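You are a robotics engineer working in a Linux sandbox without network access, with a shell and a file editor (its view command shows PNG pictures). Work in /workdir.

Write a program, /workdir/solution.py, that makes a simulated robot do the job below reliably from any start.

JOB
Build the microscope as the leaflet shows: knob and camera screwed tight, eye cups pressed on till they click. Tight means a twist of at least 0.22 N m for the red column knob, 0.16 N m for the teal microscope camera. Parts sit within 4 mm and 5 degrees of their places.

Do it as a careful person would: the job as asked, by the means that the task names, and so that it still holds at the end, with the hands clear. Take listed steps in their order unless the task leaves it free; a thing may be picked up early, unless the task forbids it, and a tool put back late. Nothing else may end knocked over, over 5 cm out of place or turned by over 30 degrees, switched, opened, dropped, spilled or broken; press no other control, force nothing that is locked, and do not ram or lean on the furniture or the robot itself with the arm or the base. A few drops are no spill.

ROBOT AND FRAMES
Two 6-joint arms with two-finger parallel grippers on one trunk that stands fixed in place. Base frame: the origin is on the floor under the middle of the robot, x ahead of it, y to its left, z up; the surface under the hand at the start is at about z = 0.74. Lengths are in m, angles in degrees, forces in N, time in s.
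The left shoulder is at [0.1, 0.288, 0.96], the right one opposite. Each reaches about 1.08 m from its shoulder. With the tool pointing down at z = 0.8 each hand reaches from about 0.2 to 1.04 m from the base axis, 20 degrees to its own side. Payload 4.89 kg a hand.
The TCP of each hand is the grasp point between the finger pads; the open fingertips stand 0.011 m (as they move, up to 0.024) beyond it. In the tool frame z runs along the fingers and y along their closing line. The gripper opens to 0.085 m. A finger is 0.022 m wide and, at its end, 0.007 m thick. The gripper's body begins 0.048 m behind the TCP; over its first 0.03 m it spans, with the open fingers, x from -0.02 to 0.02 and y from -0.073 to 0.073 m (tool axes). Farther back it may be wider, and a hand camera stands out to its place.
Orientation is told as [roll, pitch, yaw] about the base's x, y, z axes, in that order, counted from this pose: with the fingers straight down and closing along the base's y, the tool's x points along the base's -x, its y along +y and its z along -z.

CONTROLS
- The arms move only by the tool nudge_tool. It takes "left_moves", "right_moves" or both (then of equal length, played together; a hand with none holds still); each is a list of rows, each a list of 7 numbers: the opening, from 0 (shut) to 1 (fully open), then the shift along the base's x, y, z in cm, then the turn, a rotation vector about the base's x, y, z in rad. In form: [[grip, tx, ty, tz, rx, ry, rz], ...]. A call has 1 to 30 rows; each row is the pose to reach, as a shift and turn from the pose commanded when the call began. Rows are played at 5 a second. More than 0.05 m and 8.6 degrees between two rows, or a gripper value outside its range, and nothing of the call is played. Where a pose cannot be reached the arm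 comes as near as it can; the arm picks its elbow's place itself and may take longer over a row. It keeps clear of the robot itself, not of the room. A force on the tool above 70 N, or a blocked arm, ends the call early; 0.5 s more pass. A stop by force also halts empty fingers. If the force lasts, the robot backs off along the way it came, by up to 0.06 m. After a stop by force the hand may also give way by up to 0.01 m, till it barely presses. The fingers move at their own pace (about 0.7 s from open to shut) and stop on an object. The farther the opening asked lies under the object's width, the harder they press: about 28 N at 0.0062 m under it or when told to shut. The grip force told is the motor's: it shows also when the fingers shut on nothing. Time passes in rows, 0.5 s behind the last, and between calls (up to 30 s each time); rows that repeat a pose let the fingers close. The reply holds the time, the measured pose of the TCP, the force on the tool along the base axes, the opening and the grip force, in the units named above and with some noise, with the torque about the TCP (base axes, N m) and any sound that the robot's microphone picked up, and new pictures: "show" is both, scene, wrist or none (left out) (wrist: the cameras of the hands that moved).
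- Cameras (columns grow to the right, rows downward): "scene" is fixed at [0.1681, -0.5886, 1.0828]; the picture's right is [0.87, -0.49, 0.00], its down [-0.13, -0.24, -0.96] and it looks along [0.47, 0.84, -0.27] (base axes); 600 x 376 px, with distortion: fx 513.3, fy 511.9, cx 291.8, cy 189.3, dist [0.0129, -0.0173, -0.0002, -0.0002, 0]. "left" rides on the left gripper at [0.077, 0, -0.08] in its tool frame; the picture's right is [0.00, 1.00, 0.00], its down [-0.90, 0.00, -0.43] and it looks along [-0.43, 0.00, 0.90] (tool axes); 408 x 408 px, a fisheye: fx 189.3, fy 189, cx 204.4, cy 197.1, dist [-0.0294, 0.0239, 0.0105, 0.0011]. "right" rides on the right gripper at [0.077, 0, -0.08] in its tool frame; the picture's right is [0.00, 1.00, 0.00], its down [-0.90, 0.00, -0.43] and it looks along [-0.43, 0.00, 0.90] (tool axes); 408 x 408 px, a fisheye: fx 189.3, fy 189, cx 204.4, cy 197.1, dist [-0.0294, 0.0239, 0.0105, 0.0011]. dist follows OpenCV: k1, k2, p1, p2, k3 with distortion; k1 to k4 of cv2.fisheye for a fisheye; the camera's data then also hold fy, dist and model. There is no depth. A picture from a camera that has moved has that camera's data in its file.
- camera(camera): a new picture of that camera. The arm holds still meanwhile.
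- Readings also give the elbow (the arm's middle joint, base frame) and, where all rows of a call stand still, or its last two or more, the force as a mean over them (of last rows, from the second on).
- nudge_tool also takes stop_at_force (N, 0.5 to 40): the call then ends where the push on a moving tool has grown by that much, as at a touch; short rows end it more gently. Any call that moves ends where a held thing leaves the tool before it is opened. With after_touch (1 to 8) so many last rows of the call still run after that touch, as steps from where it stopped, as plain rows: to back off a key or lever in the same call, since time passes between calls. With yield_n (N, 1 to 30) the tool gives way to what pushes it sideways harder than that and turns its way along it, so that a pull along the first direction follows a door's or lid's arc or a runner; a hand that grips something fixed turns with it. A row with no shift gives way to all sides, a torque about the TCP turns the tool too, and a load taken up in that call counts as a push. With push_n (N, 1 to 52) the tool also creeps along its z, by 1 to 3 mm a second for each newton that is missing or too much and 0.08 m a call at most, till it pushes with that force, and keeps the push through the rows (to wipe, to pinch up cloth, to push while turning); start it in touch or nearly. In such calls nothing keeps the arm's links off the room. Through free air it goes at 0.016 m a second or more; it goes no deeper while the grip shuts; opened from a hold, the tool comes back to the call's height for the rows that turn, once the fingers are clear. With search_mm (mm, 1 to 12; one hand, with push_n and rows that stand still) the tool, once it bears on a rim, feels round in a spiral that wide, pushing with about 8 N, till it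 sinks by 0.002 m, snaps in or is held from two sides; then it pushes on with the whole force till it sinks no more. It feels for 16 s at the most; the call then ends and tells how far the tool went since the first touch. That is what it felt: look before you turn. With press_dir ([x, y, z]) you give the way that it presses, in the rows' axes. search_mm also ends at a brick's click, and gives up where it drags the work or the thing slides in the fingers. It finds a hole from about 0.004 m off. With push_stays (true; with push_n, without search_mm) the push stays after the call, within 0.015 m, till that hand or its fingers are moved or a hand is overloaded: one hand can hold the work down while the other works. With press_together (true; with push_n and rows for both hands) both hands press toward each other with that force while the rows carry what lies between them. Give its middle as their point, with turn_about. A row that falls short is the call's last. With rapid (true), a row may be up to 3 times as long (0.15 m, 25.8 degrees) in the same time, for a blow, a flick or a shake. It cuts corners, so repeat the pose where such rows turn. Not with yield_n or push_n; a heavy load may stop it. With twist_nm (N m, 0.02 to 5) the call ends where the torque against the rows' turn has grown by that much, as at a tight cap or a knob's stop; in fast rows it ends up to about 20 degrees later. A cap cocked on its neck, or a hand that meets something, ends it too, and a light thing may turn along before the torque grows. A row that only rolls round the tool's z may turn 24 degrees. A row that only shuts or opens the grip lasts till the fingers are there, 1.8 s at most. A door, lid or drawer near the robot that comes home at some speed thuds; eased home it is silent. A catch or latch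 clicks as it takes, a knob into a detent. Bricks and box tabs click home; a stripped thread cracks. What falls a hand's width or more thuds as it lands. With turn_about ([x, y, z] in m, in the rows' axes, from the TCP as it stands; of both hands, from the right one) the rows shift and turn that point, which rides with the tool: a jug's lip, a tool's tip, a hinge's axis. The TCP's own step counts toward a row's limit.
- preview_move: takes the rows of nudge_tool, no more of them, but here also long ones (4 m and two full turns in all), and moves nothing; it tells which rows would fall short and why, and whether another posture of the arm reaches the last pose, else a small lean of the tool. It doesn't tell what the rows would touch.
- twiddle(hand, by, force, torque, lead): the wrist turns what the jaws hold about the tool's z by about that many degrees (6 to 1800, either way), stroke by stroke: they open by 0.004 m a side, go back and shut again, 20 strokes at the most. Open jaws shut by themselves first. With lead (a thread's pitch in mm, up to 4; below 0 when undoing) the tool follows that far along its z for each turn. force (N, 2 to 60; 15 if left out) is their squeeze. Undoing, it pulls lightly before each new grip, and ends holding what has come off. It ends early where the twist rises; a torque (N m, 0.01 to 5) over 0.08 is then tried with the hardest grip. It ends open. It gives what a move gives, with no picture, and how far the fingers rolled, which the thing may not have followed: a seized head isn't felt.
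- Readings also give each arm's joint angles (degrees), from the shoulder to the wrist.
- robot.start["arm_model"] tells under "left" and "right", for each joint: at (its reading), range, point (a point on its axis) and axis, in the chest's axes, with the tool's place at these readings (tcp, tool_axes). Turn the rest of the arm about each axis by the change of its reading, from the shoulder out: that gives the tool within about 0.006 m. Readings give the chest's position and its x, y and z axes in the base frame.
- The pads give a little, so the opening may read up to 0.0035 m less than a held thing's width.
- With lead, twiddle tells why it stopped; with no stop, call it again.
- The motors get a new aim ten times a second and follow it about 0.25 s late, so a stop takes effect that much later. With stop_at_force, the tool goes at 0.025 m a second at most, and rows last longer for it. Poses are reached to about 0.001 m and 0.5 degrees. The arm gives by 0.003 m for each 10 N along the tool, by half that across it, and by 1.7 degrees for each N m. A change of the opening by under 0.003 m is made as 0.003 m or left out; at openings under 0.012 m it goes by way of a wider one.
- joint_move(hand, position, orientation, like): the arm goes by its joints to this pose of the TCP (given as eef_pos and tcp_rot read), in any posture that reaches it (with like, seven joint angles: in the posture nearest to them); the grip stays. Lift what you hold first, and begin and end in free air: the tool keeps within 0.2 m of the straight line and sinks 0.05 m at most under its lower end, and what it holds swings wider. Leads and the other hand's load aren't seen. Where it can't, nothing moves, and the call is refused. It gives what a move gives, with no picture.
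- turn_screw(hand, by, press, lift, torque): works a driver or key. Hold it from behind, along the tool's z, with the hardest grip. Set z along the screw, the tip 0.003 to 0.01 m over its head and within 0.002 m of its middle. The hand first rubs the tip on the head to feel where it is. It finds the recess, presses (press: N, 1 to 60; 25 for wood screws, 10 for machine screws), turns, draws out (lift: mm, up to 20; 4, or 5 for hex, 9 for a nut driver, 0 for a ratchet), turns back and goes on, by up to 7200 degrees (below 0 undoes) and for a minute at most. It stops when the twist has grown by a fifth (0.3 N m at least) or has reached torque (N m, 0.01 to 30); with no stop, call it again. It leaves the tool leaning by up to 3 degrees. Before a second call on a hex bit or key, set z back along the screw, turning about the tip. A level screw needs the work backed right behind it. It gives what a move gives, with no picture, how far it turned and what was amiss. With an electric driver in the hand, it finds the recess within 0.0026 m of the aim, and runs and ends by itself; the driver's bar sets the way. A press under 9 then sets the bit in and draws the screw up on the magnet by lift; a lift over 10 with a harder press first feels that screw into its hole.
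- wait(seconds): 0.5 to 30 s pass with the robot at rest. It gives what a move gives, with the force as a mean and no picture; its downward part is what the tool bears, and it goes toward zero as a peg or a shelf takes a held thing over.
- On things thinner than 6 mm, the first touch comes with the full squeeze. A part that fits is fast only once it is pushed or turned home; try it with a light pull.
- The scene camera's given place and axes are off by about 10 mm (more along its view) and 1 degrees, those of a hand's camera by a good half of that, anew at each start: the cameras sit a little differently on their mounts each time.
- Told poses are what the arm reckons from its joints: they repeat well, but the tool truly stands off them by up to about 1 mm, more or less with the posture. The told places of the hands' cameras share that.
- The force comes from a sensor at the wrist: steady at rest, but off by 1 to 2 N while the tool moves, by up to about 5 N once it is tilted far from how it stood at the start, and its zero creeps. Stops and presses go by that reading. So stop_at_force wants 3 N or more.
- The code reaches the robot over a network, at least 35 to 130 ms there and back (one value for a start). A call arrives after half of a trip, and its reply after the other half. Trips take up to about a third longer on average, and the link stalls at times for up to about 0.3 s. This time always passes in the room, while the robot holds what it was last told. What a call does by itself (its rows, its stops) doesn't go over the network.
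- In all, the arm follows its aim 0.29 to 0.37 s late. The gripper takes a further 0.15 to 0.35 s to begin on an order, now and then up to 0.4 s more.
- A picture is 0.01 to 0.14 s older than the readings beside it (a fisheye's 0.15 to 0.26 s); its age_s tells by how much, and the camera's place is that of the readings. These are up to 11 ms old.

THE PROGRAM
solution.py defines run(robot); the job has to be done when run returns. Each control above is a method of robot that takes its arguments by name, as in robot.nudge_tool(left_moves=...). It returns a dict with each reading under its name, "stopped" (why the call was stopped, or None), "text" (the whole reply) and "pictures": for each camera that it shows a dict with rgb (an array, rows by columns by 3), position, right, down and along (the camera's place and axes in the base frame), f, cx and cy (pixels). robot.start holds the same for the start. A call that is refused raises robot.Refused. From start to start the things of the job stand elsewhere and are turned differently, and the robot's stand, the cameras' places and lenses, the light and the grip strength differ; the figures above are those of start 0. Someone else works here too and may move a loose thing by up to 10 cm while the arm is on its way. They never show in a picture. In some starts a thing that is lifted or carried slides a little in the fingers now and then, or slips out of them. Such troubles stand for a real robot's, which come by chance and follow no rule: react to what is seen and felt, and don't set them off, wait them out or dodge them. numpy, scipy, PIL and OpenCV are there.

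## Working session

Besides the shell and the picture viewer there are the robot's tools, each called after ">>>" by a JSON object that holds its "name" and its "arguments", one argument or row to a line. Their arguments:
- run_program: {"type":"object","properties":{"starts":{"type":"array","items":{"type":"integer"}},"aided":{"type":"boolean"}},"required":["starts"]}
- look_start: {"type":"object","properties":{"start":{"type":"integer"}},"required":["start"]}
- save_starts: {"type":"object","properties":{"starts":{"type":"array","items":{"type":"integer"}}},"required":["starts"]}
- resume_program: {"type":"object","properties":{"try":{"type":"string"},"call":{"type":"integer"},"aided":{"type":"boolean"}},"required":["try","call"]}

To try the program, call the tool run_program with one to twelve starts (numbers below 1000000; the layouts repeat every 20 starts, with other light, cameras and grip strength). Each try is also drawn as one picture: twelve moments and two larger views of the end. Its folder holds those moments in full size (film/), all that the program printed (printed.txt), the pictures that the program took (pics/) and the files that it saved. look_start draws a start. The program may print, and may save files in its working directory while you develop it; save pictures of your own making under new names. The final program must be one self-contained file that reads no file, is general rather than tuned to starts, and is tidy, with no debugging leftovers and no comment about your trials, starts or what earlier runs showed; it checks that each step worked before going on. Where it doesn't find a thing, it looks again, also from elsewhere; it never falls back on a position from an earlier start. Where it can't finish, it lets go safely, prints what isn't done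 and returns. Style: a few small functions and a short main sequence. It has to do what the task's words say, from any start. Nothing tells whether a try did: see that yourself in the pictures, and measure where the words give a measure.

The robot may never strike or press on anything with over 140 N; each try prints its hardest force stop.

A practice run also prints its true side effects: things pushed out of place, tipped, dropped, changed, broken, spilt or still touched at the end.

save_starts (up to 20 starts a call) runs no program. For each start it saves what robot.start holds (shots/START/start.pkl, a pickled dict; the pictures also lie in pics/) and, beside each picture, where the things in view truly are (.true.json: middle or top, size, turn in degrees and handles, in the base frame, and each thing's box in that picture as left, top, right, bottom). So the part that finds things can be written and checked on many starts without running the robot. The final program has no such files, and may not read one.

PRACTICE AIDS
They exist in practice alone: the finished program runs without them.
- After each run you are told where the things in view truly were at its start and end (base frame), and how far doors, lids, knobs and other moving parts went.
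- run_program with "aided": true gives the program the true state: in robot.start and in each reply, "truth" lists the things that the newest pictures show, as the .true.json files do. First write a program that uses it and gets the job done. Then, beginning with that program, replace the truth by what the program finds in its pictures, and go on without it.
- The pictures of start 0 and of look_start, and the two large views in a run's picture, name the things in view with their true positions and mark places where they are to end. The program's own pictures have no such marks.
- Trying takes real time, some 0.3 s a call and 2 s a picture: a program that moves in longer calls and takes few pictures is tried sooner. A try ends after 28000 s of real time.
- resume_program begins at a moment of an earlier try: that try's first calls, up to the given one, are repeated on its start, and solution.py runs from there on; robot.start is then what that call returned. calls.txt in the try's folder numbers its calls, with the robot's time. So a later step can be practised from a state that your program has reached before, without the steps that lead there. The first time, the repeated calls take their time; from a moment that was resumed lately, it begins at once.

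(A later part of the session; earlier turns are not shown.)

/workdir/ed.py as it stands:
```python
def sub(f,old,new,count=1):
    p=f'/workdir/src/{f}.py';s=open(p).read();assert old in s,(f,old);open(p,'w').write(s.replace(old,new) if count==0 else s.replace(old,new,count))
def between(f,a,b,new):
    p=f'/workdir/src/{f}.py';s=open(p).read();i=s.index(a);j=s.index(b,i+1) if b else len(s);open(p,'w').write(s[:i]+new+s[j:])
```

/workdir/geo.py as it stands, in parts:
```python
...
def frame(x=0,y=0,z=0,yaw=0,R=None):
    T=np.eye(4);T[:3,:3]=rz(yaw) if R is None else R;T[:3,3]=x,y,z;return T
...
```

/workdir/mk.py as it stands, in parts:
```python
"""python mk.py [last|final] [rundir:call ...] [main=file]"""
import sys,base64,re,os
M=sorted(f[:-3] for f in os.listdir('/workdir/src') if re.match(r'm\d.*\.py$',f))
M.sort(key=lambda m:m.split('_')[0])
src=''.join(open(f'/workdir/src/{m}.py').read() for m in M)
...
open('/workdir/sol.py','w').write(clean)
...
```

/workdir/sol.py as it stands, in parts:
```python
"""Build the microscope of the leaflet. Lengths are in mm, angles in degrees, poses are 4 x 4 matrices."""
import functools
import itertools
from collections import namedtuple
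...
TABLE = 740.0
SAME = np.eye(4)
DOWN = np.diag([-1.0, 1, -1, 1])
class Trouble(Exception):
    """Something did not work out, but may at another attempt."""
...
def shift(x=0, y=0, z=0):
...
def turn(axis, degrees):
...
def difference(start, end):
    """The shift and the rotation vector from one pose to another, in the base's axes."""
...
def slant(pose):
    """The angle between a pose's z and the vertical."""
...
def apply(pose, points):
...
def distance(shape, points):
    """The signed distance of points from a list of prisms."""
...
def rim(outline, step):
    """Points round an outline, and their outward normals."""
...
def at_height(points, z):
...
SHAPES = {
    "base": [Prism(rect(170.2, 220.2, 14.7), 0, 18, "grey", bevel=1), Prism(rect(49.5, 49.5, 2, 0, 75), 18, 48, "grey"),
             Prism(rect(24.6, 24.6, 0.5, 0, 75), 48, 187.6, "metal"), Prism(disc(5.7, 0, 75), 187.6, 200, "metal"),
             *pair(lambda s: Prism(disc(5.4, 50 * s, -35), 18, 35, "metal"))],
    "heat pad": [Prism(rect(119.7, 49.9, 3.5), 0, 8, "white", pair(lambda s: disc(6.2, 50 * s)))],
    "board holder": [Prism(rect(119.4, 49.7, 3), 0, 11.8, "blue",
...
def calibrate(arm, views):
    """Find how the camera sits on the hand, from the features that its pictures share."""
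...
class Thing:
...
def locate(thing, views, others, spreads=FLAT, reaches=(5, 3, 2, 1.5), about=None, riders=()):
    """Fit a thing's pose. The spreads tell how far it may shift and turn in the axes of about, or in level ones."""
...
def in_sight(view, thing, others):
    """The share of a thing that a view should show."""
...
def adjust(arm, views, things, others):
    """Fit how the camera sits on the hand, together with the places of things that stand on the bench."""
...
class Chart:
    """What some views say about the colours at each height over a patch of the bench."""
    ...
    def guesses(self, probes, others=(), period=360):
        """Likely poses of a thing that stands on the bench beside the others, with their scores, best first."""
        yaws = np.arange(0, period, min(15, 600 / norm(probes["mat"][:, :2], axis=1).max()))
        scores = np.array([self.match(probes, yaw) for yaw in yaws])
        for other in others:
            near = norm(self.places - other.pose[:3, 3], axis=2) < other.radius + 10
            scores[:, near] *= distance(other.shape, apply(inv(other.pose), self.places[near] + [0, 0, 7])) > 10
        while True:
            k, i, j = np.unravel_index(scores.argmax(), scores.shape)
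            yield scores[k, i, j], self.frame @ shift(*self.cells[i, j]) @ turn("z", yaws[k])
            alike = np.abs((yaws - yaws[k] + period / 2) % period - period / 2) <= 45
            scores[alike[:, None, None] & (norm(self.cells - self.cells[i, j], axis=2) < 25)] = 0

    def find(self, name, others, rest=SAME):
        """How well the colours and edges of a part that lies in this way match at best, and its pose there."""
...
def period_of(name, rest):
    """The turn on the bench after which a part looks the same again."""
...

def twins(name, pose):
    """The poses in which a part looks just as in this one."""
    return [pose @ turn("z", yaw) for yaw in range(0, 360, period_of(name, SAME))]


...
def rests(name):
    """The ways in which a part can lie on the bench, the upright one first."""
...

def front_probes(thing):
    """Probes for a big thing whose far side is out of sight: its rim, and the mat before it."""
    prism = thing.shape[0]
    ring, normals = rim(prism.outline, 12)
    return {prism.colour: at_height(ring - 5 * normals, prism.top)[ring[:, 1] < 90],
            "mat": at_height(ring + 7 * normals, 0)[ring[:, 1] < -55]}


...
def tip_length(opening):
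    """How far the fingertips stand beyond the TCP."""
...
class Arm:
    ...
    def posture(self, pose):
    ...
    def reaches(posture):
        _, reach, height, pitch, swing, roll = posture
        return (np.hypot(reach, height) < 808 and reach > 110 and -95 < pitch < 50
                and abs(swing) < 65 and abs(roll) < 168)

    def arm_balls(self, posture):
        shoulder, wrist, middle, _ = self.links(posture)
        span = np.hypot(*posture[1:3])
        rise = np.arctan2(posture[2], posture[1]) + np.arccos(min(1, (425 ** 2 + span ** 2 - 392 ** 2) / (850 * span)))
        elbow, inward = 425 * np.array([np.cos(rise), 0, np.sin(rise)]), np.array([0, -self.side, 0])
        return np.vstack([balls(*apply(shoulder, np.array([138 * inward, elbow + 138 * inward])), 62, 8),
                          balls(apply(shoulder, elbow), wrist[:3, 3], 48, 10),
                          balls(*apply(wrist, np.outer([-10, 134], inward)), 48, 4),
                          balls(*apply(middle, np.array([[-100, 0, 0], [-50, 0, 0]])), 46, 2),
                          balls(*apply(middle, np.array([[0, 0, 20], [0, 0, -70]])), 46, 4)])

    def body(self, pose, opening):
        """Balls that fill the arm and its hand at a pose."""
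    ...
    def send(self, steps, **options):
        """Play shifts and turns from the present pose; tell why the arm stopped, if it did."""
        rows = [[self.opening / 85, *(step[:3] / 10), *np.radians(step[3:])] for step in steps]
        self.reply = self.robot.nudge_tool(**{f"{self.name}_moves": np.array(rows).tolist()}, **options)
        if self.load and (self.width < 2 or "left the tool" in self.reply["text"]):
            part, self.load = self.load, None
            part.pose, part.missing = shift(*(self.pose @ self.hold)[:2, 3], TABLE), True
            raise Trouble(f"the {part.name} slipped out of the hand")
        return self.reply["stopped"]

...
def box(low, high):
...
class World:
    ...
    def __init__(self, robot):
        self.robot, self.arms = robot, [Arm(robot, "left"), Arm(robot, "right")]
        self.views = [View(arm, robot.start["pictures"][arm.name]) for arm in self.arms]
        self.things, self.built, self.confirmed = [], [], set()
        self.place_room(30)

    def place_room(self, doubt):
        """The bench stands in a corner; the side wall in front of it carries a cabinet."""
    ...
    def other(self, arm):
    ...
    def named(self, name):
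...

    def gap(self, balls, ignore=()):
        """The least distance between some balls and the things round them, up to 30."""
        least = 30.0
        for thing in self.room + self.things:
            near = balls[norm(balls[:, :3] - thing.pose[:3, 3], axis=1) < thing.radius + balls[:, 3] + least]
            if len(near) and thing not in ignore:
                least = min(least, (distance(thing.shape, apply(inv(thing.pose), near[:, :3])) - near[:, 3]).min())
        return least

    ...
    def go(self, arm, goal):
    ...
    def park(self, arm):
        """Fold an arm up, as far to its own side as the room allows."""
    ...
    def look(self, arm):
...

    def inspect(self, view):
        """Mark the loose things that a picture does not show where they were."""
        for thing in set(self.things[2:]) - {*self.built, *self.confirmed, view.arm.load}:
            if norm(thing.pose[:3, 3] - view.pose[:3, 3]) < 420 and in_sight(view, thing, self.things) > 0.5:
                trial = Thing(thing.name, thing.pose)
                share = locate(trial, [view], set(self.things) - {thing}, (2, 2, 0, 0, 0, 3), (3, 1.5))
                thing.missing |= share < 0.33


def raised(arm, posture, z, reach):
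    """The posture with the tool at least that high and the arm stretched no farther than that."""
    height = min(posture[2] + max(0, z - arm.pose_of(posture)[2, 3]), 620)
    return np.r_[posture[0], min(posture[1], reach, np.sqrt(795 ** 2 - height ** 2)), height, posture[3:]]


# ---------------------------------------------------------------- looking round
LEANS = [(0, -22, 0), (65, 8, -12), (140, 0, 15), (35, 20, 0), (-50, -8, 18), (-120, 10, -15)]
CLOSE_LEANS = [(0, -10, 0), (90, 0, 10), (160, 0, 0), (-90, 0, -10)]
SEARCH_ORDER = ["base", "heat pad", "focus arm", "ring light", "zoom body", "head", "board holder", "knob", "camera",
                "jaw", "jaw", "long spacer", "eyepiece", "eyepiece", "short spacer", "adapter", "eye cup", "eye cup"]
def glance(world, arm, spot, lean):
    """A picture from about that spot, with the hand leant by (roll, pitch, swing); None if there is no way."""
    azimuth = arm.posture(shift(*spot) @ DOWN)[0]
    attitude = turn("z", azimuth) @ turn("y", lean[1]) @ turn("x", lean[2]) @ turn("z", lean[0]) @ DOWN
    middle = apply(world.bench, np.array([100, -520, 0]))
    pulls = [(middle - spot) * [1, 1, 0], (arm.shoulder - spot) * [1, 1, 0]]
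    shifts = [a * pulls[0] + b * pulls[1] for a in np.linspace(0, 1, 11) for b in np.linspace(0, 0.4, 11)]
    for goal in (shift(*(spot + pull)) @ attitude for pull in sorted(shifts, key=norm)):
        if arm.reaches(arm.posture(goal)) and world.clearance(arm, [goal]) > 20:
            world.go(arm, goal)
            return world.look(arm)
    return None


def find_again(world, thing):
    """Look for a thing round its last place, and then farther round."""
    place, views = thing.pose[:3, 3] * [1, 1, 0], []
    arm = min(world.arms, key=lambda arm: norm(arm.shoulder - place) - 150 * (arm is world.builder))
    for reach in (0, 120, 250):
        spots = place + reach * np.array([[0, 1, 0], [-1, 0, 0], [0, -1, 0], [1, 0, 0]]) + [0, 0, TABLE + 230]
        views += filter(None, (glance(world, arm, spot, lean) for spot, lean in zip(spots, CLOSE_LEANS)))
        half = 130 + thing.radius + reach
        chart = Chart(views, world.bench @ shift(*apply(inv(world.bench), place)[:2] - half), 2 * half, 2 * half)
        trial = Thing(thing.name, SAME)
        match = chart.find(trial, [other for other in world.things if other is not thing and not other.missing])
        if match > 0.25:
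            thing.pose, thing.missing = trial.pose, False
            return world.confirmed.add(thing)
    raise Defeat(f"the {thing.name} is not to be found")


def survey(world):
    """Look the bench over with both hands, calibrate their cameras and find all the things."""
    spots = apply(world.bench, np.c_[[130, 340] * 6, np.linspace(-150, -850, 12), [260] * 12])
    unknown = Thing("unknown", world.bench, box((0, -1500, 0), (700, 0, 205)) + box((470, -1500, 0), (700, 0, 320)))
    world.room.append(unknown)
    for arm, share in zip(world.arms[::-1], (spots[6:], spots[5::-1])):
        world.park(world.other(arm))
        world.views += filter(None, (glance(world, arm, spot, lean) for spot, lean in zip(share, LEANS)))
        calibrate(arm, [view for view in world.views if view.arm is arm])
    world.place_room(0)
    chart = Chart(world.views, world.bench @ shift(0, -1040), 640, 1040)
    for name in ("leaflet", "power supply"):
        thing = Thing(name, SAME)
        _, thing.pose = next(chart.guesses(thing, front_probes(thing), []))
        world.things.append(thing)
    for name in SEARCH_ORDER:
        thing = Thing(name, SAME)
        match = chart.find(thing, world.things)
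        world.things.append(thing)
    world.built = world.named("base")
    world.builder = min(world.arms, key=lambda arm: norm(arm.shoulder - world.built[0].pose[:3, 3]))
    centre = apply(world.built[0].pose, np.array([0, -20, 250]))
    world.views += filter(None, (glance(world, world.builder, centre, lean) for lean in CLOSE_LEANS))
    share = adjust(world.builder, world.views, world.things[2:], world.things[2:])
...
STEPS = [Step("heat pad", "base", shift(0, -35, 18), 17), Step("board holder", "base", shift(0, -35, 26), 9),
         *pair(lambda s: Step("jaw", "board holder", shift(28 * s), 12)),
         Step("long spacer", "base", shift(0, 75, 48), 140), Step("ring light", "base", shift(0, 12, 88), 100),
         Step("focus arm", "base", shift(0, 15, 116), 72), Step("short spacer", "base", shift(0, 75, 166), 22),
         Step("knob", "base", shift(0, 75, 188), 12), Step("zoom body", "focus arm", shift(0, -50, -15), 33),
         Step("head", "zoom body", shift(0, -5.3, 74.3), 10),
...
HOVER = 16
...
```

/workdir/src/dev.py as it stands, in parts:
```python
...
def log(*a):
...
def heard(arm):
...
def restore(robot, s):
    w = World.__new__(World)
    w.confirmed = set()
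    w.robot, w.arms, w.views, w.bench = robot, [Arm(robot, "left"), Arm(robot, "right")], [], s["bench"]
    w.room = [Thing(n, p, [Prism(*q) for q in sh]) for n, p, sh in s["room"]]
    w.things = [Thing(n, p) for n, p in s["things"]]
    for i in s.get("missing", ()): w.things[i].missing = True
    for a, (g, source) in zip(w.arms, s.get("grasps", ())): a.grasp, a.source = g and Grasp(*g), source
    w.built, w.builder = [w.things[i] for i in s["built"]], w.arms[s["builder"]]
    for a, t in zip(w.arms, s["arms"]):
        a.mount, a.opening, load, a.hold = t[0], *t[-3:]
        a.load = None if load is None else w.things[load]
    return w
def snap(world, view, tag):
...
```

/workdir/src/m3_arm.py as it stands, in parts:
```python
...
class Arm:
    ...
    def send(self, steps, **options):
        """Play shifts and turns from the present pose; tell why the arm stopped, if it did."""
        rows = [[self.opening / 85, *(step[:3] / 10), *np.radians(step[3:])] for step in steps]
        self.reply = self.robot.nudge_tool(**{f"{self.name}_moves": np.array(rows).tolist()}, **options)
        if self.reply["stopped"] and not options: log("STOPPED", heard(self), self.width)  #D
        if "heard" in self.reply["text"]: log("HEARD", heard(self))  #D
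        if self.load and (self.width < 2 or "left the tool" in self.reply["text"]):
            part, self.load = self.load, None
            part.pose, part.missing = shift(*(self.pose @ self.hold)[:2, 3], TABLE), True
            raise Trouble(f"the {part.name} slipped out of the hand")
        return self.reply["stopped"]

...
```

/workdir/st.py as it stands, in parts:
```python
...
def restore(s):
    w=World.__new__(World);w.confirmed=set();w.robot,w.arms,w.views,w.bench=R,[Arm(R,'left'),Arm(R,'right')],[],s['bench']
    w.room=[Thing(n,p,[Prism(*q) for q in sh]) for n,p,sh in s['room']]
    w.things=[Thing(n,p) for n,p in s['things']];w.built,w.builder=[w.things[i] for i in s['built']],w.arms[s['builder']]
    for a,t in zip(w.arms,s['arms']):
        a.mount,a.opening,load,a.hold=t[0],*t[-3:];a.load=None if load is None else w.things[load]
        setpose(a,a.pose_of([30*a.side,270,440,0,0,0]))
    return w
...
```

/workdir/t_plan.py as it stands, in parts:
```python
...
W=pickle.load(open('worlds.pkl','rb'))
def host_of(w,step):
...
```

View /workdir/v/a.png

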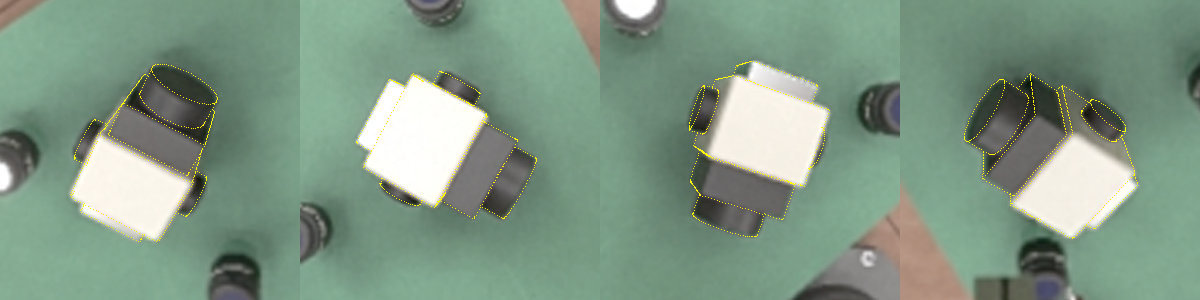

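```bash
cd /workdir && export OMP_NUM_THREADS=1 OPENBLAS_NUM_THREADS=1 && python - <<'E'
from ed import *
sub('m2c_find','''            scores[:, near] *= distance(other.shape, apply(inv(other.pose), self.places[near] + [0, 0, 7])) > 10
''','''            filled = [prism._replace(holes=()) for prism in other.shape]
            scores[:, near] *= distance(filled, apply(inv(other.pose), self.places[near] + [0, 0, 7])) > 10
''')
sub('m2c_find','''def twins(name''','''def chart_round(views, bench, place, half):
    return Chart(views, bench @ shift(*apply(inv(bench), place)[:2] - half), 2 * half, 2 * half)


def twins(name''') if 0 else None
# ---- arms
sub('m3_arm','''        return (np.hypot(reach, height) < 808 and reach > 110 and''','''        return (190 < np.hypot(reach, height) < 808 and reach > 110 and''')
sub('m3_arm','''                          balls(apply(shoulder, elbow), wrist[:3, 3], 48, 10),
                          balls(*apply(wrist, np.outer([-10, 134], inward)), 48, 4),
                          balls(*apply(middle, np.array([[-100, 0, 0], [-50, 0, 0]])), 46, 2),
                          balls(*apply(middle, np.array([[0, 0, 20], [0, 0, -70]])), 46, 4)])''','''                          balls(apply(shoulder, elbow), wrist[:3, 3], 62, 10),
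                          balls(*apply(wrist, np.outer([-20, 134], inward)), 62, 5),
                          balls(*apply(middle, np.array([[-100, 0, 0], [-50, 0, 0]])), 54, 2),
                          balls(*apply(middle, np.array([[0, 0, 25], [0, 0, -70]])), 50, 4)])''')
sub('m3_arm','''            part.pose, part.missing = shift(*(self.pose @ self.hold)[:2, 3], TABLE), True
            raise Trouble(''','''            part.pose, part.missing = self.pose @ self.hold, True
            raise Trouble(''')
sub('m3_arm','''        if "heard" in self.reply["text"]: log("HEARD", heard(self))  #D
''','''        if "heard" in self.reply["text"] or "leant" in self.reply["text"]: log("HEARD", heard(self), self.posture(self.pose))  #D
''')
# ---- world
between('m4_world','    def inspect(self, view):','def raised(','''    def inspect(self, view):
        """Mark the loose things that a picture does not show where they were."""
        for thing in set(self.things[2:]) - {*self.built, *self.confirmed, view.arm.load}:
            if norm(thing.pose[:3, 3] - view.pose[:3, 3]) < 420 and in_sight(view, thing, self.things) > 0.5:
                trial = Thing(thing.name, thing.pose)
                share = locate(trial, [view], set(self.things) - {thing}, (2, 2, 0, 0, 0, 3), (3, 1.5)).share
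                if share < 0.3 and not thing.missing: log("MISSING", thing.name, share); snap(self, view, "missing")  #D
                thing.missing |= share < 0.3

    def chart(self, views, place, half):
        """The chart of a square round a place."""
        return Chart(views, self.bench @ shift(*apply(inv(self.bench), place)[:2] - half), 2 * half, 2 * half)


''')
sub('m4_world','''        self.things, self.built, self.confirmed = [], [], set()
''','''        self.things, self.built, self.confirmed, self.failures = [], [], set(), []
''')
sub('m4_world','''            world.go(arm, goal)
            return world.look(arm)
    return None
''','''            with contextlib.suppress(Trouble):
                world.go(arm, goal)
                return world.look(arm)
            break
    return None


def tour(world):
    """Pictures of the whole bench, taken with both hands."""
    spots, views = apply(world.bench, np.c_[[130, 340] * 6, np.linspace(-150, -850, 12), [260] * 12]), []
    for arm, share in zip(world.arms[::-1], (spots[6:], spots[5::-1])):
        world.park(world.other(arm))
        views += filter(None, (glance(world, arm, spot, lean) for spot, lean in zip(share, LEANS)))
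    return views


def circle(world, place, radius):
    """Pictures from all round a place."""
    arm = min(world.arms, key=lambda arm: norm(arm.shoulder - place) - 150 * (arm is world.builder))
    spots = place + radius * np.array([[0, 1, 0], [-1, 0, 0], [0, -1, 0], [1, 0, 0]])
    return list(filter(None, (glance(world, arm, spot, lean) for spot, lean in zip(spots, CLOSE_LEANS))))
''')
sub('m1_geo','import functools\n','import contextlib\nimport functools\n')
between('m4_world','def find_again(',None,'''def find_again(world, thing):
    """Look for a thing, however it may lie: round its last place, farther round, and then all over the bench."""
    place, views = apply(thing.pose, thing.points.mean(0)) * [1, 1, 0] + [0, 0, TABLE + 230], []
    others = [other for other in world.things if other not in (thing, *world.built[1:] * (thing in world.built))
              and not other.missing]
    for radius in (0, 120, 250, 900):
        views += circle(world, place, radius) if radius < 900 else tour(world)
        chart = world.chart(views, place, 130 + thing.radius + radius) if radius < 900 else whole_chart(world, views)
        results = [chart.find(thing.name, others, rest) for rest in rests(thing.name)[:1 if thing in world.built else None]]
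        match, pose = max(results, key=lambda result: result[0])
        log("again", thing.name, np.array([r[0] for r in results]), pose[:3, 3], slant(pose), difference(thing.pose, pose)); [snap(world, v, "again") for v in views[-4:]]  #D
        if match > (0.15 if thing in world.built else 0.27):
            move = pose @ inv(thing.pose)
            for each in world.built if thing in world.built else [thing]:
                each.pose = move @ each.pose
            world.confirmed.add(thing)
            for view in views:
                world.inspect(view)
            return True
    return False


def whole_chart(world, views):
    return Chart(views, world.bench @ shift(0, -1040), 640, 1040)


def survey(world):
    """Look the bench over with both hands, calibrate their cameras and find all the things."""
    unknown = box((0, -1500, 0), (700, 0, 205)) + box((470, -1500, 0), (700, 0, 320))
    world.room.append(Thing("unknown", world.bench, unknown))
    world.views += tour(world)
    for arm in world.arms:
        calibrate(arm, [view for view in world.views if view.arm is arm])
    world.place_room(0)
    chart = whole_chart(world, world.views)
    for name in ("leaflet", "power supply"):
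        world.things.append(Thing(name, next(chart.guesses(front_probes(name)))[1]))
    for name in SEARCH_ORDER:
        match, pose = chart.find(name, world.things)
        log("found", name, match, pose)  #D
        world.things.append(Thing(name, pose))
    world.built = world.named("base")
    world.builder = min(world.arms, key=lambda arm: norm(arm.shoulder - world.built[0].pose[:3, 3]))
    world.views += circle(world, apply(world.built[0].pose, np.array([0, -20, 250])), 0)
    match = adjust(world.builder, world.views, world.things[2:], world.things[2:])
    log("adjust", match.share, world.builder.mount)  #D
    adjust(world.other(world.builder), world.views, [], world.things[2:])
''')
sub('m2c_find','''def front_probes(thing):''','''def front_probes(name):''')
sub('m2c_find','''    prism = thing.shape[0]
    ring, normals = rim(prism.outline, 12)''','''    prism = SHAPES[name][0]
    ring, normals = rim(prism.outline, 12)''')
E
cat > src/m5_plan.py <<'E'


# ---------------------------------------------------------------- choosing grasps

TILTS = (0, 10, -10, 20, -20, 30, -30, 40, -40, 50, -50)
BACK, ROUGH, LIFT = 85, 10, shift(z=40)

# Where the pads go (x, y and their lowest z), the turns of the closing line from the part's y, the width, a handicap,
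# the hand's tilts, and how much wider it opens. A rough grip only serves to move a part on the bench.
Grip = namedtuple("Grip", "x y low yaws width cost tilts ajar", defaults=(0, TILTS, 12))
GRIPS = {
    "heat pad": [Grip(x, 0, 1.5, [0], 50, abs(x) / 20) for x in (0, -20, 20)],
    "board holder": [Grip(0, 0, 2, [0], 50), Grip(0, 0, 4, [90], 39.3, 4, ajar=6)],
    "jaw": [Grip(0, 0, 14, [90], 16), Grip(0, 0, 14.5, [0], 40, 0.5), Grip(0, 0, 2, [0], 40, ROUGH, ())],
    "long spacer": [Grip(0, 0, 20, [0], 36)],
    "short spacer": [Grip(0, 0, 5, [0], 36)],
    "ring light": [Grip(0, y, 1.5, [90, 270], 28.2, abs(y - 18) / 10) for y in (10, 18, 26)]
    + [Grip(0, 63, 8, [90, 270], 40, 3), Grip(0, 63, 11.5, [0, 180], 40, 4)],
    "focus arm": [Grip(0, 56, 26, [90, 270], 44), Grip(0, 26, 22, [90, 270], 72.6, 1),
                  Grip(0, 45, 24, [0, 180], 73.8, 4)],
    "knob": [Grip(0, 0, 3, [0], 33.6)],
    "zoom body": [Grip(0, 0, 50, [0], 56), Grip(0, 0, 44, [90], 69.5, 1)],
    "head": [Grip(0, 22, 7, [90, 270], 56), Grip(0, 23.3, 32, range(0, 360, 30), 30, 3),
             Grip(0, 7.2, 4, [0, 180], 64, ROUGH, ())],
    "eyepiece": [Grip(0, 0, 23, [0], 30)],
    "eye cup": [Grip(0, 0, 4, [0], 33.8)],
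    "adapter": [Grip(0, 0, 23, [0], 30.3)],
    "camera": [Grip(0, 0, 23, [0], 37.8)],
}
Grasp = namedtuple("Grasp", "cost tool tilt width ajar")
Hold = namedtuple("Hold", "cost arm grasp pose")
Plan = namedtuple("Plan", "cost arm grasp part source target ferry")
NO_PLAN = Plan(np.inf, *[None] * 6)


def cheapest(*options):
    return min(options, key=lambda option: option[0])


def grasps(name, fallen):
    """The tool's poses in a part's frame. A fallen part may be taken from any side."""
    for grip in GRIPS[name]:
        tip, ajar = tip_length(grip.width), min(85, grip.width + grip.ajar)
        for tilt, yaw in itertools.product(grip.tilts, grip.yaws):
            height = grip.low + 11 * abs(np.sin(np.radians(tilt))) + 6 * np.cos(np.radians(tilt))
            tool = shift(grip.x, grip.y, height) @ turn("z", yaw) @ turn("y", tilt) @ DOWN @ shift(z=6 - tip)
            yield Grasp(grip.cost + abs(tilt) / 10, tool, tilt, grip.width, ajar)
        for tilt, yaw, depth in itertools.product(range(-165, 181, 15) if fallen else (), grip.yaws, (7, 0)):
            tool = shift(grip.x, grip.y, grip.low + 6) @ turn("z", yaw) @ turn("y", tilt) @ DOWN @ shift(z=depth - tip)
            yield Grasp(ROUGH + grip.cost % ROUGH + 2 * (depth == 0), tool, tilt, grip.width, ajar)


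def strain(arm, pose, grasp, lift):
    """How awkward it is to hold a part at a pose, lift it and draw back from it; infinite if out of reach."""
    tool = pose @ grasp.tool
    lean = 180 - slant(tool)
    postures = np.array([arm.posture(each) for each in (tool, lift @ tool, tool @ shift(z=-BACK))]) if lean < 82 else []
    if lean >= 82 or not all(map(arm.reaches, postures)):
        return np.inf
    stretch, roll = np.hypot(*postures[:, 1:3].T).max(), np.abs(postures[:, 5]).max()
    return max(0, stretch - 780) / 15 + (roll / 150) ** 2 + (grasp.cost >= ROUGH) * (lean / 40) ** 2


def tightness(world, arm, part, pose, grasp, lift):
    """How tight it is for the hand to come, grip and lift there; infinite if it would touch something."""
    tool = pose @ grasp.tool
    ajar = np.vstack([arm.body(tool @ shift(z=-z), grasp.ajar) for z in (0, 15, 35, 60, BACK)])
    balls = np.vstack([ajar] + [arm.body(shift(*k * lift[:3, 3]) @ tool, grasp.width) for k in np.linspace(0, 1, 4)])
    if world.gap(balls, [part]) < 0.8 or (distance(part.shape, apply(inv(pose), ajar[:, :3])) - ajar[:, 3]).min() < 1.5:
        return np.inf
    balls[balls[:, 3] < 8, :3] += 8 * lift[:3, 3] / norm(lift[:3, 3])
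    gap = world.gap(balls, [part])
    failures = sum(other is arm and norm(difference(tool, failed)) < 25 for other, failed in world.failures)
    return max(0, 10 - gap) ** 2 / 20 + failures ** 2 if gap > 2.5 else np.inf


def stance(world, arm, part, pose, grasp, lift):
    """The cost and the pose of the turn of a symmetric part that suits the arm best."""
    best = np.inf, None
    for cost, twin in sorted(((strain(arm, twin, grasp, lift), twin) for twin in twins(part.name, pose)), key=lambda o: o[0]):
        if cost < best[0] - 0.1:
            best = cheapest(best, (cost + askew(twin, grasp) + tightness(world, arm, part, twin, grasp, lift), twin))
    return best


def askew(pose, grasp):
    """A handicap for fingers that would not close level on a fallen part."""
    return (slant(pose) > 45) * 20 * (pose @ grasp.tool)[2, 1] ** 2


def holds(world, part, pose, lift):
    """The ways for either arm to hold a part at a pose, best first."""
    found = []
    for arm, grasp in itertools.product(world.arms, grasps(part.name, slant(pose) > 45)):
        cost, twin = stance(world, arm, part, pose, grasp, lift)
        found.append(Hold(cost + grasp.cost + 2 * (arm is not world.builder), arm, grasp, twin))
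    return sorted((hold for hold in found if hold.cost < np.inf), key=lambda hold: hold.cost)


def best_at(world, part, options, pose, limit=np.inf):
    """The best of some holds that serves at a pose on the bench too: the cost of both, the hold and that pose."""
    best = limit, None, None
    for hold in options:
        if hold.cost < best[0]:
            cost, twin = stance(world, hold.arm, part, pose, hold.grasp, LIFT)
            best = cheapest(best, (hold.cost + cost, hold, twin))
    return best


def free_spots(world, part, rest):
    """Poses on the bench with room round them for the part to lie that way, the roomiest first."""
    spots = []
    for x, y in itertools.product(range(70, 400, 30), range(-780, -100, 30)):
        for yaw in range(0, period_of(part.name, rest), 45):
            pose = world.bench @ shift(x, y) @ turn("z", yaw) @ rest
            points = apply(pose, part.points[::3])
            gap = world.gap(at_height(points, 0), [part, world.room[0]], 60)
            if gap > 18 and apply(inv(world.bench), points)[:, 0].min() > 25:
                spots.append((norm(pose[:3, 3] - part.pose[:3, 3]) / 100 - min(gap, 30) - gap / 15, pose))
    return [pose for _, pose in sorted(spots, key=lambda spot: spot[0])]


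def plan_ferry(world, part, pickings, fittings, best):
    """A way to stand a part up on a spot from where it can be fitted, if that is better than the best plan so far."""
    for count, spot in enumerate(free_spots(world, part, SAME) if pickings else ()):
        if best.cost < pickings[0].cost + fittings[0].cost + 2 + count / 25:
            break
        onward = best_at(world, part, fittings, spot, best.cost - pickings[0].cost - 2)[0] + 2
        cost, picking, target = best_at(world, part, pickings, spot, best.cost - onward) if onward < np.inf else [None] * 3
        if picking:
            best = Plan(cost + onward, picking.arm, picking.grasp, part, picking.pose, target, True)
    return best


def plan_turnover(world, part, pickings):
    """A way to lay a fallen part on its side, such that it can be stood up from there."""
    sides = [rest for rest in rests(part.name) if abs(rest[2, 2]) < 0.5]
    spots = [free_spots(world, part, rest)[:60] for rest in sides]
    for spot in itertools.chain(*zip(*spots)):
        cost, picking, target = best_at(world, part, pickings, spot)
        raisings = holds(world, part, spot, LIFT) if picking else []
        if any(best_at(world, part, raisings, shift(*spot[:2, 3], TABLE) @ turn("z", yaw))[1] for yaw in (0, 90, 180, 270)):
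            return Plan(cost + 100, picking.arm, picking.grasp, part, picking.pose, target, True)
    return NO_PLAN


def make_plan(world, part, seat, lift, upright):
    """The best way to bring a part to its seat, or else to a spot from where that can be done."""
    fittings = [hold for hold in holds(world, part, seat, shift(*lift * seat[:3, 2])) if not (upright and hold.grasp.tilt)]
    cost, fitting, source = best_at(world, part, fittings, part.pose)
    best = Plan(cost, fitting.arm, fitting.grasp, part, source, fitting.pose, False) if fitting else NO_PLAN
    if fittings and cost > fittings[0].cost + 3:
        pickings = holds(world, part, part.pose, LIFT)
        best = plan_ferry(world, part, pickings, fittings, best)
        if pickings and not best.arm and slant(part.pose) > 45:
            best = plan_turnover(world, part, pickings)
    return best
E
python - <<'E'
from ed import *
sub('m4_world','''    def gap(self, balls, ignore=()):
        """The least distance between some balls and the things round them, up to 30."""
        least = 30.0
''','''    def gap(self, balls, ignore=(), least=30.0):
        """The least distance between some balls and the things round them, up to a limit."""
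''')
sub('dev','w.confirmed = set()','w.confirmed, w.failures = set(), []')
E
sed -i 's/w.confirmed=set();/w.confirmed=set();w.failures=[];/' st.py; python mk.py 17; (python t_plan.py 0 1 2 3 4 5 6 7 8 9 & python t_plan.py 10 11 12 13 14 15 16 17 18 19; wait) 2>&1 | sort -n
```

```text
0 heat  l3.5/10/50 | jaw l5.8/50/40 | ring  #### | short l3.1/-20/36 49
1  34
2 heat  l3.0/0/50 | board l3.5/-30/50 | jaw l3.2/-30/16 | ring  Fl9.4/10/28 Fl4.5/0/28 l1.7/-10/28 | knob Fl4.1/-20/34 l0.1/0/34 | head l8.5/-30/30 112
3 head l5.3/-20/30 38
4 ring  l8.9/-30/40 43
5 ring  Fl5.8/-10/28 l1.1/-10/28 57
6 jaw l3.0/-20/40 | ring  Fl5.6/-10/28 l2.3/-10/28 56
7 jaw l3.1/20/40 | ring  l8.6/-30/40 | head Fl12.2/-50/30 l0.2/0/56 36
8 heat  l3.1/10/50 | board l7.1/-30/39 | ring  #### | knob Fl4.4/-20/34 l0.0/0/34 | head r8.7/-30/30 20
9  19
10 ring  l8.9/-30/40 35
11 ring  Fl3.9/0/28 l1.0/-10/28 | camer Fl3.2/10/38 l0.0/0/38 57
12 ring  r9.2/-30/40 | eyepi r3.0/-30/30 | eye c r3.0/-30/34 27
13 ring  Fl5.5/0/28 l2.4/10/28 49
14 ring  l8.8/-30/40 52
15 heat  l3.0/0/50 | jaw l4.1/-30/40 | long  l6.9/-40/36 | head l6.3/-30/30 45
16 heat  #### | jaw l3.9/30/40 | long  l6.8/-40/36 | ring  l5.1/-40/28 | head l6.0/-30/30 51
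17 board l7.2/-30/39 | jaw l4.2/30/40 | ring  l8.9/30/40 | head Fr6.1/-10/56 l1.1/0/56 63
18 ring  l7.2/-30/28 31
19 heat  #### | eye c r3.0/-10/34 14
```

```bash
cd /workdir && export OMP_NUM_THREADS=1 OPENBLAS_NUM_THREADS=1 && cat > t_why.py <<'E'
"""python t_why.py LAYOUT PART: what blocks each grasp at the source"""
import st,pickle,sys
from sol import *
from t_plan import W,host_of
w=st.restore(W[int(sys.argv[1])])
for step in STEPS:
    T=host_of(w,step).pose@step.seat;c=[p for p in w.named(step.part) if p not in w.built]
    if step.part.startswith(sys.argv[2]):break
    p=c[0] if c else Thing(step.part,T);p.pose=T;w.built.append(p)
p=c[0];print(apply(inv(w.bench),p.pose[:3,3]),difference(w.bench,p.pose)[5],difference(SAME,w.bench),len(holds(w,p,T,shift(z=step.depth+HOVER))))
out=[]
for a in w.arms:
  for g in grasps(p.name,False):
    for P in twins(p.name,p.pose):
        if strain(a,P,g,LIFT)<np.inf:
            tool=P@g.tool;B=np.vstack([a.body(t,g.ajar) for t in (tool,tool@shift(z=-BACK),LIFT@tool)]);n=len(B)//3
            d=min(((D:=distance(t.shape,apply(inv(t.pose),B[:,:3]))-B[:,3]).min(),t.name,int(D.argmin()%n),int(D.argmin()//n),B[D.argmin(),3]) for t in w.things+w.room[1:] if t is not p)
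            out.append((round(d[0],1),*d[1:],a.name,g.tilt,g.width,a.posture(tool).round()))
for o in sorted(out,key=lambda o:-o[0])[:6]:print(*o)
E
python t_why.py 0 ring; python t_why.py 8 ring; python t_why.py 16 heat; python t_why.py 19 heat;python t_why.py 4 ring; python t_why.py 7 head
```

```text
[ 268.21 -132.32    0.  ] -84.10876573738155 [448. 692. 740.   0.   0.   0.] 64
4.9 short spacer 31 0 3.5 left 40 40 [  9. 624.  -3.  -3.  40. -94.]
4.1 short spacer 32 0 3.5 left 30 40 [ 12. 620.  20.  -3.  30. -97.]
4.1 short spacer 70 0 3.5 left -30 40 [ 12. 620.  20.  -3.  30.  83.]
3.1 short spacer 32 0 3.5 left 20 40 [  15.  618.   38.   -3.   20. -100.]
3.1 short spacer 70 0 3.5 left -20 40 [ 15. 618.  38.  -3.  20.  80.]
-1.7 focus arm 68 0 13.0 left 50 40 [  6. 629. -31.  -1.  50. -91.]
[350. -95.   0.] 42.0 [500. 688. 740.   0.   0.   0.] 54
-1.0 walls 18 0 62.0 left 50 40 [  21.  525. -104.  -48.   16. -166.]
-1.0 walls 18 0 62.0 left -50 40 [  21.  525. -104.  -48.   16.   14.]
-3.2 walls 18 0 62.0 left 30 28.2 [ 14. 767.  43.  15.  26. -59.]
-3.2 walls 18 0 62.0 left -30 28.2 [ 14. 767.  43.  15.  26. 121.]
-8.0 walls 18 0 62.0 left 30 28.2 [ 15. 762.  43.  15.  26. -59.]
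-8.0 walls 18 0 62.0 left -30 28.2 [ 15. 762.  43.  15.  26. 121.]
[ 390.4  -641.88    0.  ] -92.31793975830078 [539.27 746.48 740.     0.     0.    -0.68] 48
-0.5 base 19 0 62.0 left -10 50 [ -8. 792.  41.  -1. -10. -85.]
-0.5 base 19 0 62.0 left 10 50 [ -8. 792.  41.  -1. -10.  95.]
-1.2 eyepiece 57 0 11.0 left 10 50 [ -9. 797.  41.  -1. -10.  96.]
-1.2 eyepiece 82 0 11.0 left -10 50 [ -9. 797.  41.  -1. -10. -84.]
-10.1 base 20 0 62.0 left 20 50 [ -6. 787.  30.  -1. -20.  94.]
-10.1 base 20 0 62.0 left -20 50 [ -6. 787.  30.  -1. -20. -86.]
[ 538. -704.    0.] -75.00000000000001 [496. 692. 740.   0.   0.   0.] 49
[ 459.05 -131.94    0.  ] 78.10946369171143 [334.96 805.79 740.     0.     0.     0.89] 58
55.1 focus arm 109 0 13.0 left 30 40 [  24.  557.   -5.  -18.   24. -129.]
48.5 walls 18 0 62.0 left 20 40 [  27.  572.   22.  -13.   16. -130.]
35.9 focus arm 109 0 13.0 left 40 40 [  22.  547.  -40.  -24.   33. -130.]
35.1 focus arm 114 0 20.0 left -20 40 [ 27. 572.  22. -13.  16.  50.]
15.6 focus arm 110 0 13.0 left 50 40 [  19.  541.  -81.  -31.   42. -132.]
14.6 walls 18 0 62.0 left 10 40 [  30.  592.   43.   -7.    8. -131.]
[ 486. -766.    0.] 157.0 [548. 796. 740.   0.   0.   0.] 82
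35.2 adapter 114 0 20.0 left -40 30 [-14. 795. -41. -40.  -6.  -7.]
31.9 power supply 44 1 11.0 left 50 30 [ -21.  803.  -81.  -46.   21. -161.]
31.9 power supply 101 1 11.0 left -50 30 [-21. 803. -81. -46.  21.  19.]
10.5 zoom body 18 1 62.0 left -50 30 [-14. 775. -85. -50.  -7.  -6.]
-14.0 power supply 19 0 62.0 right 40 30 [  13.  804.  -38.  -37.   15. -161.]
-15.2 power supply 114 1 20.0 right -40 30 [ 13. 804. -38. -37.  15.  19.]
```

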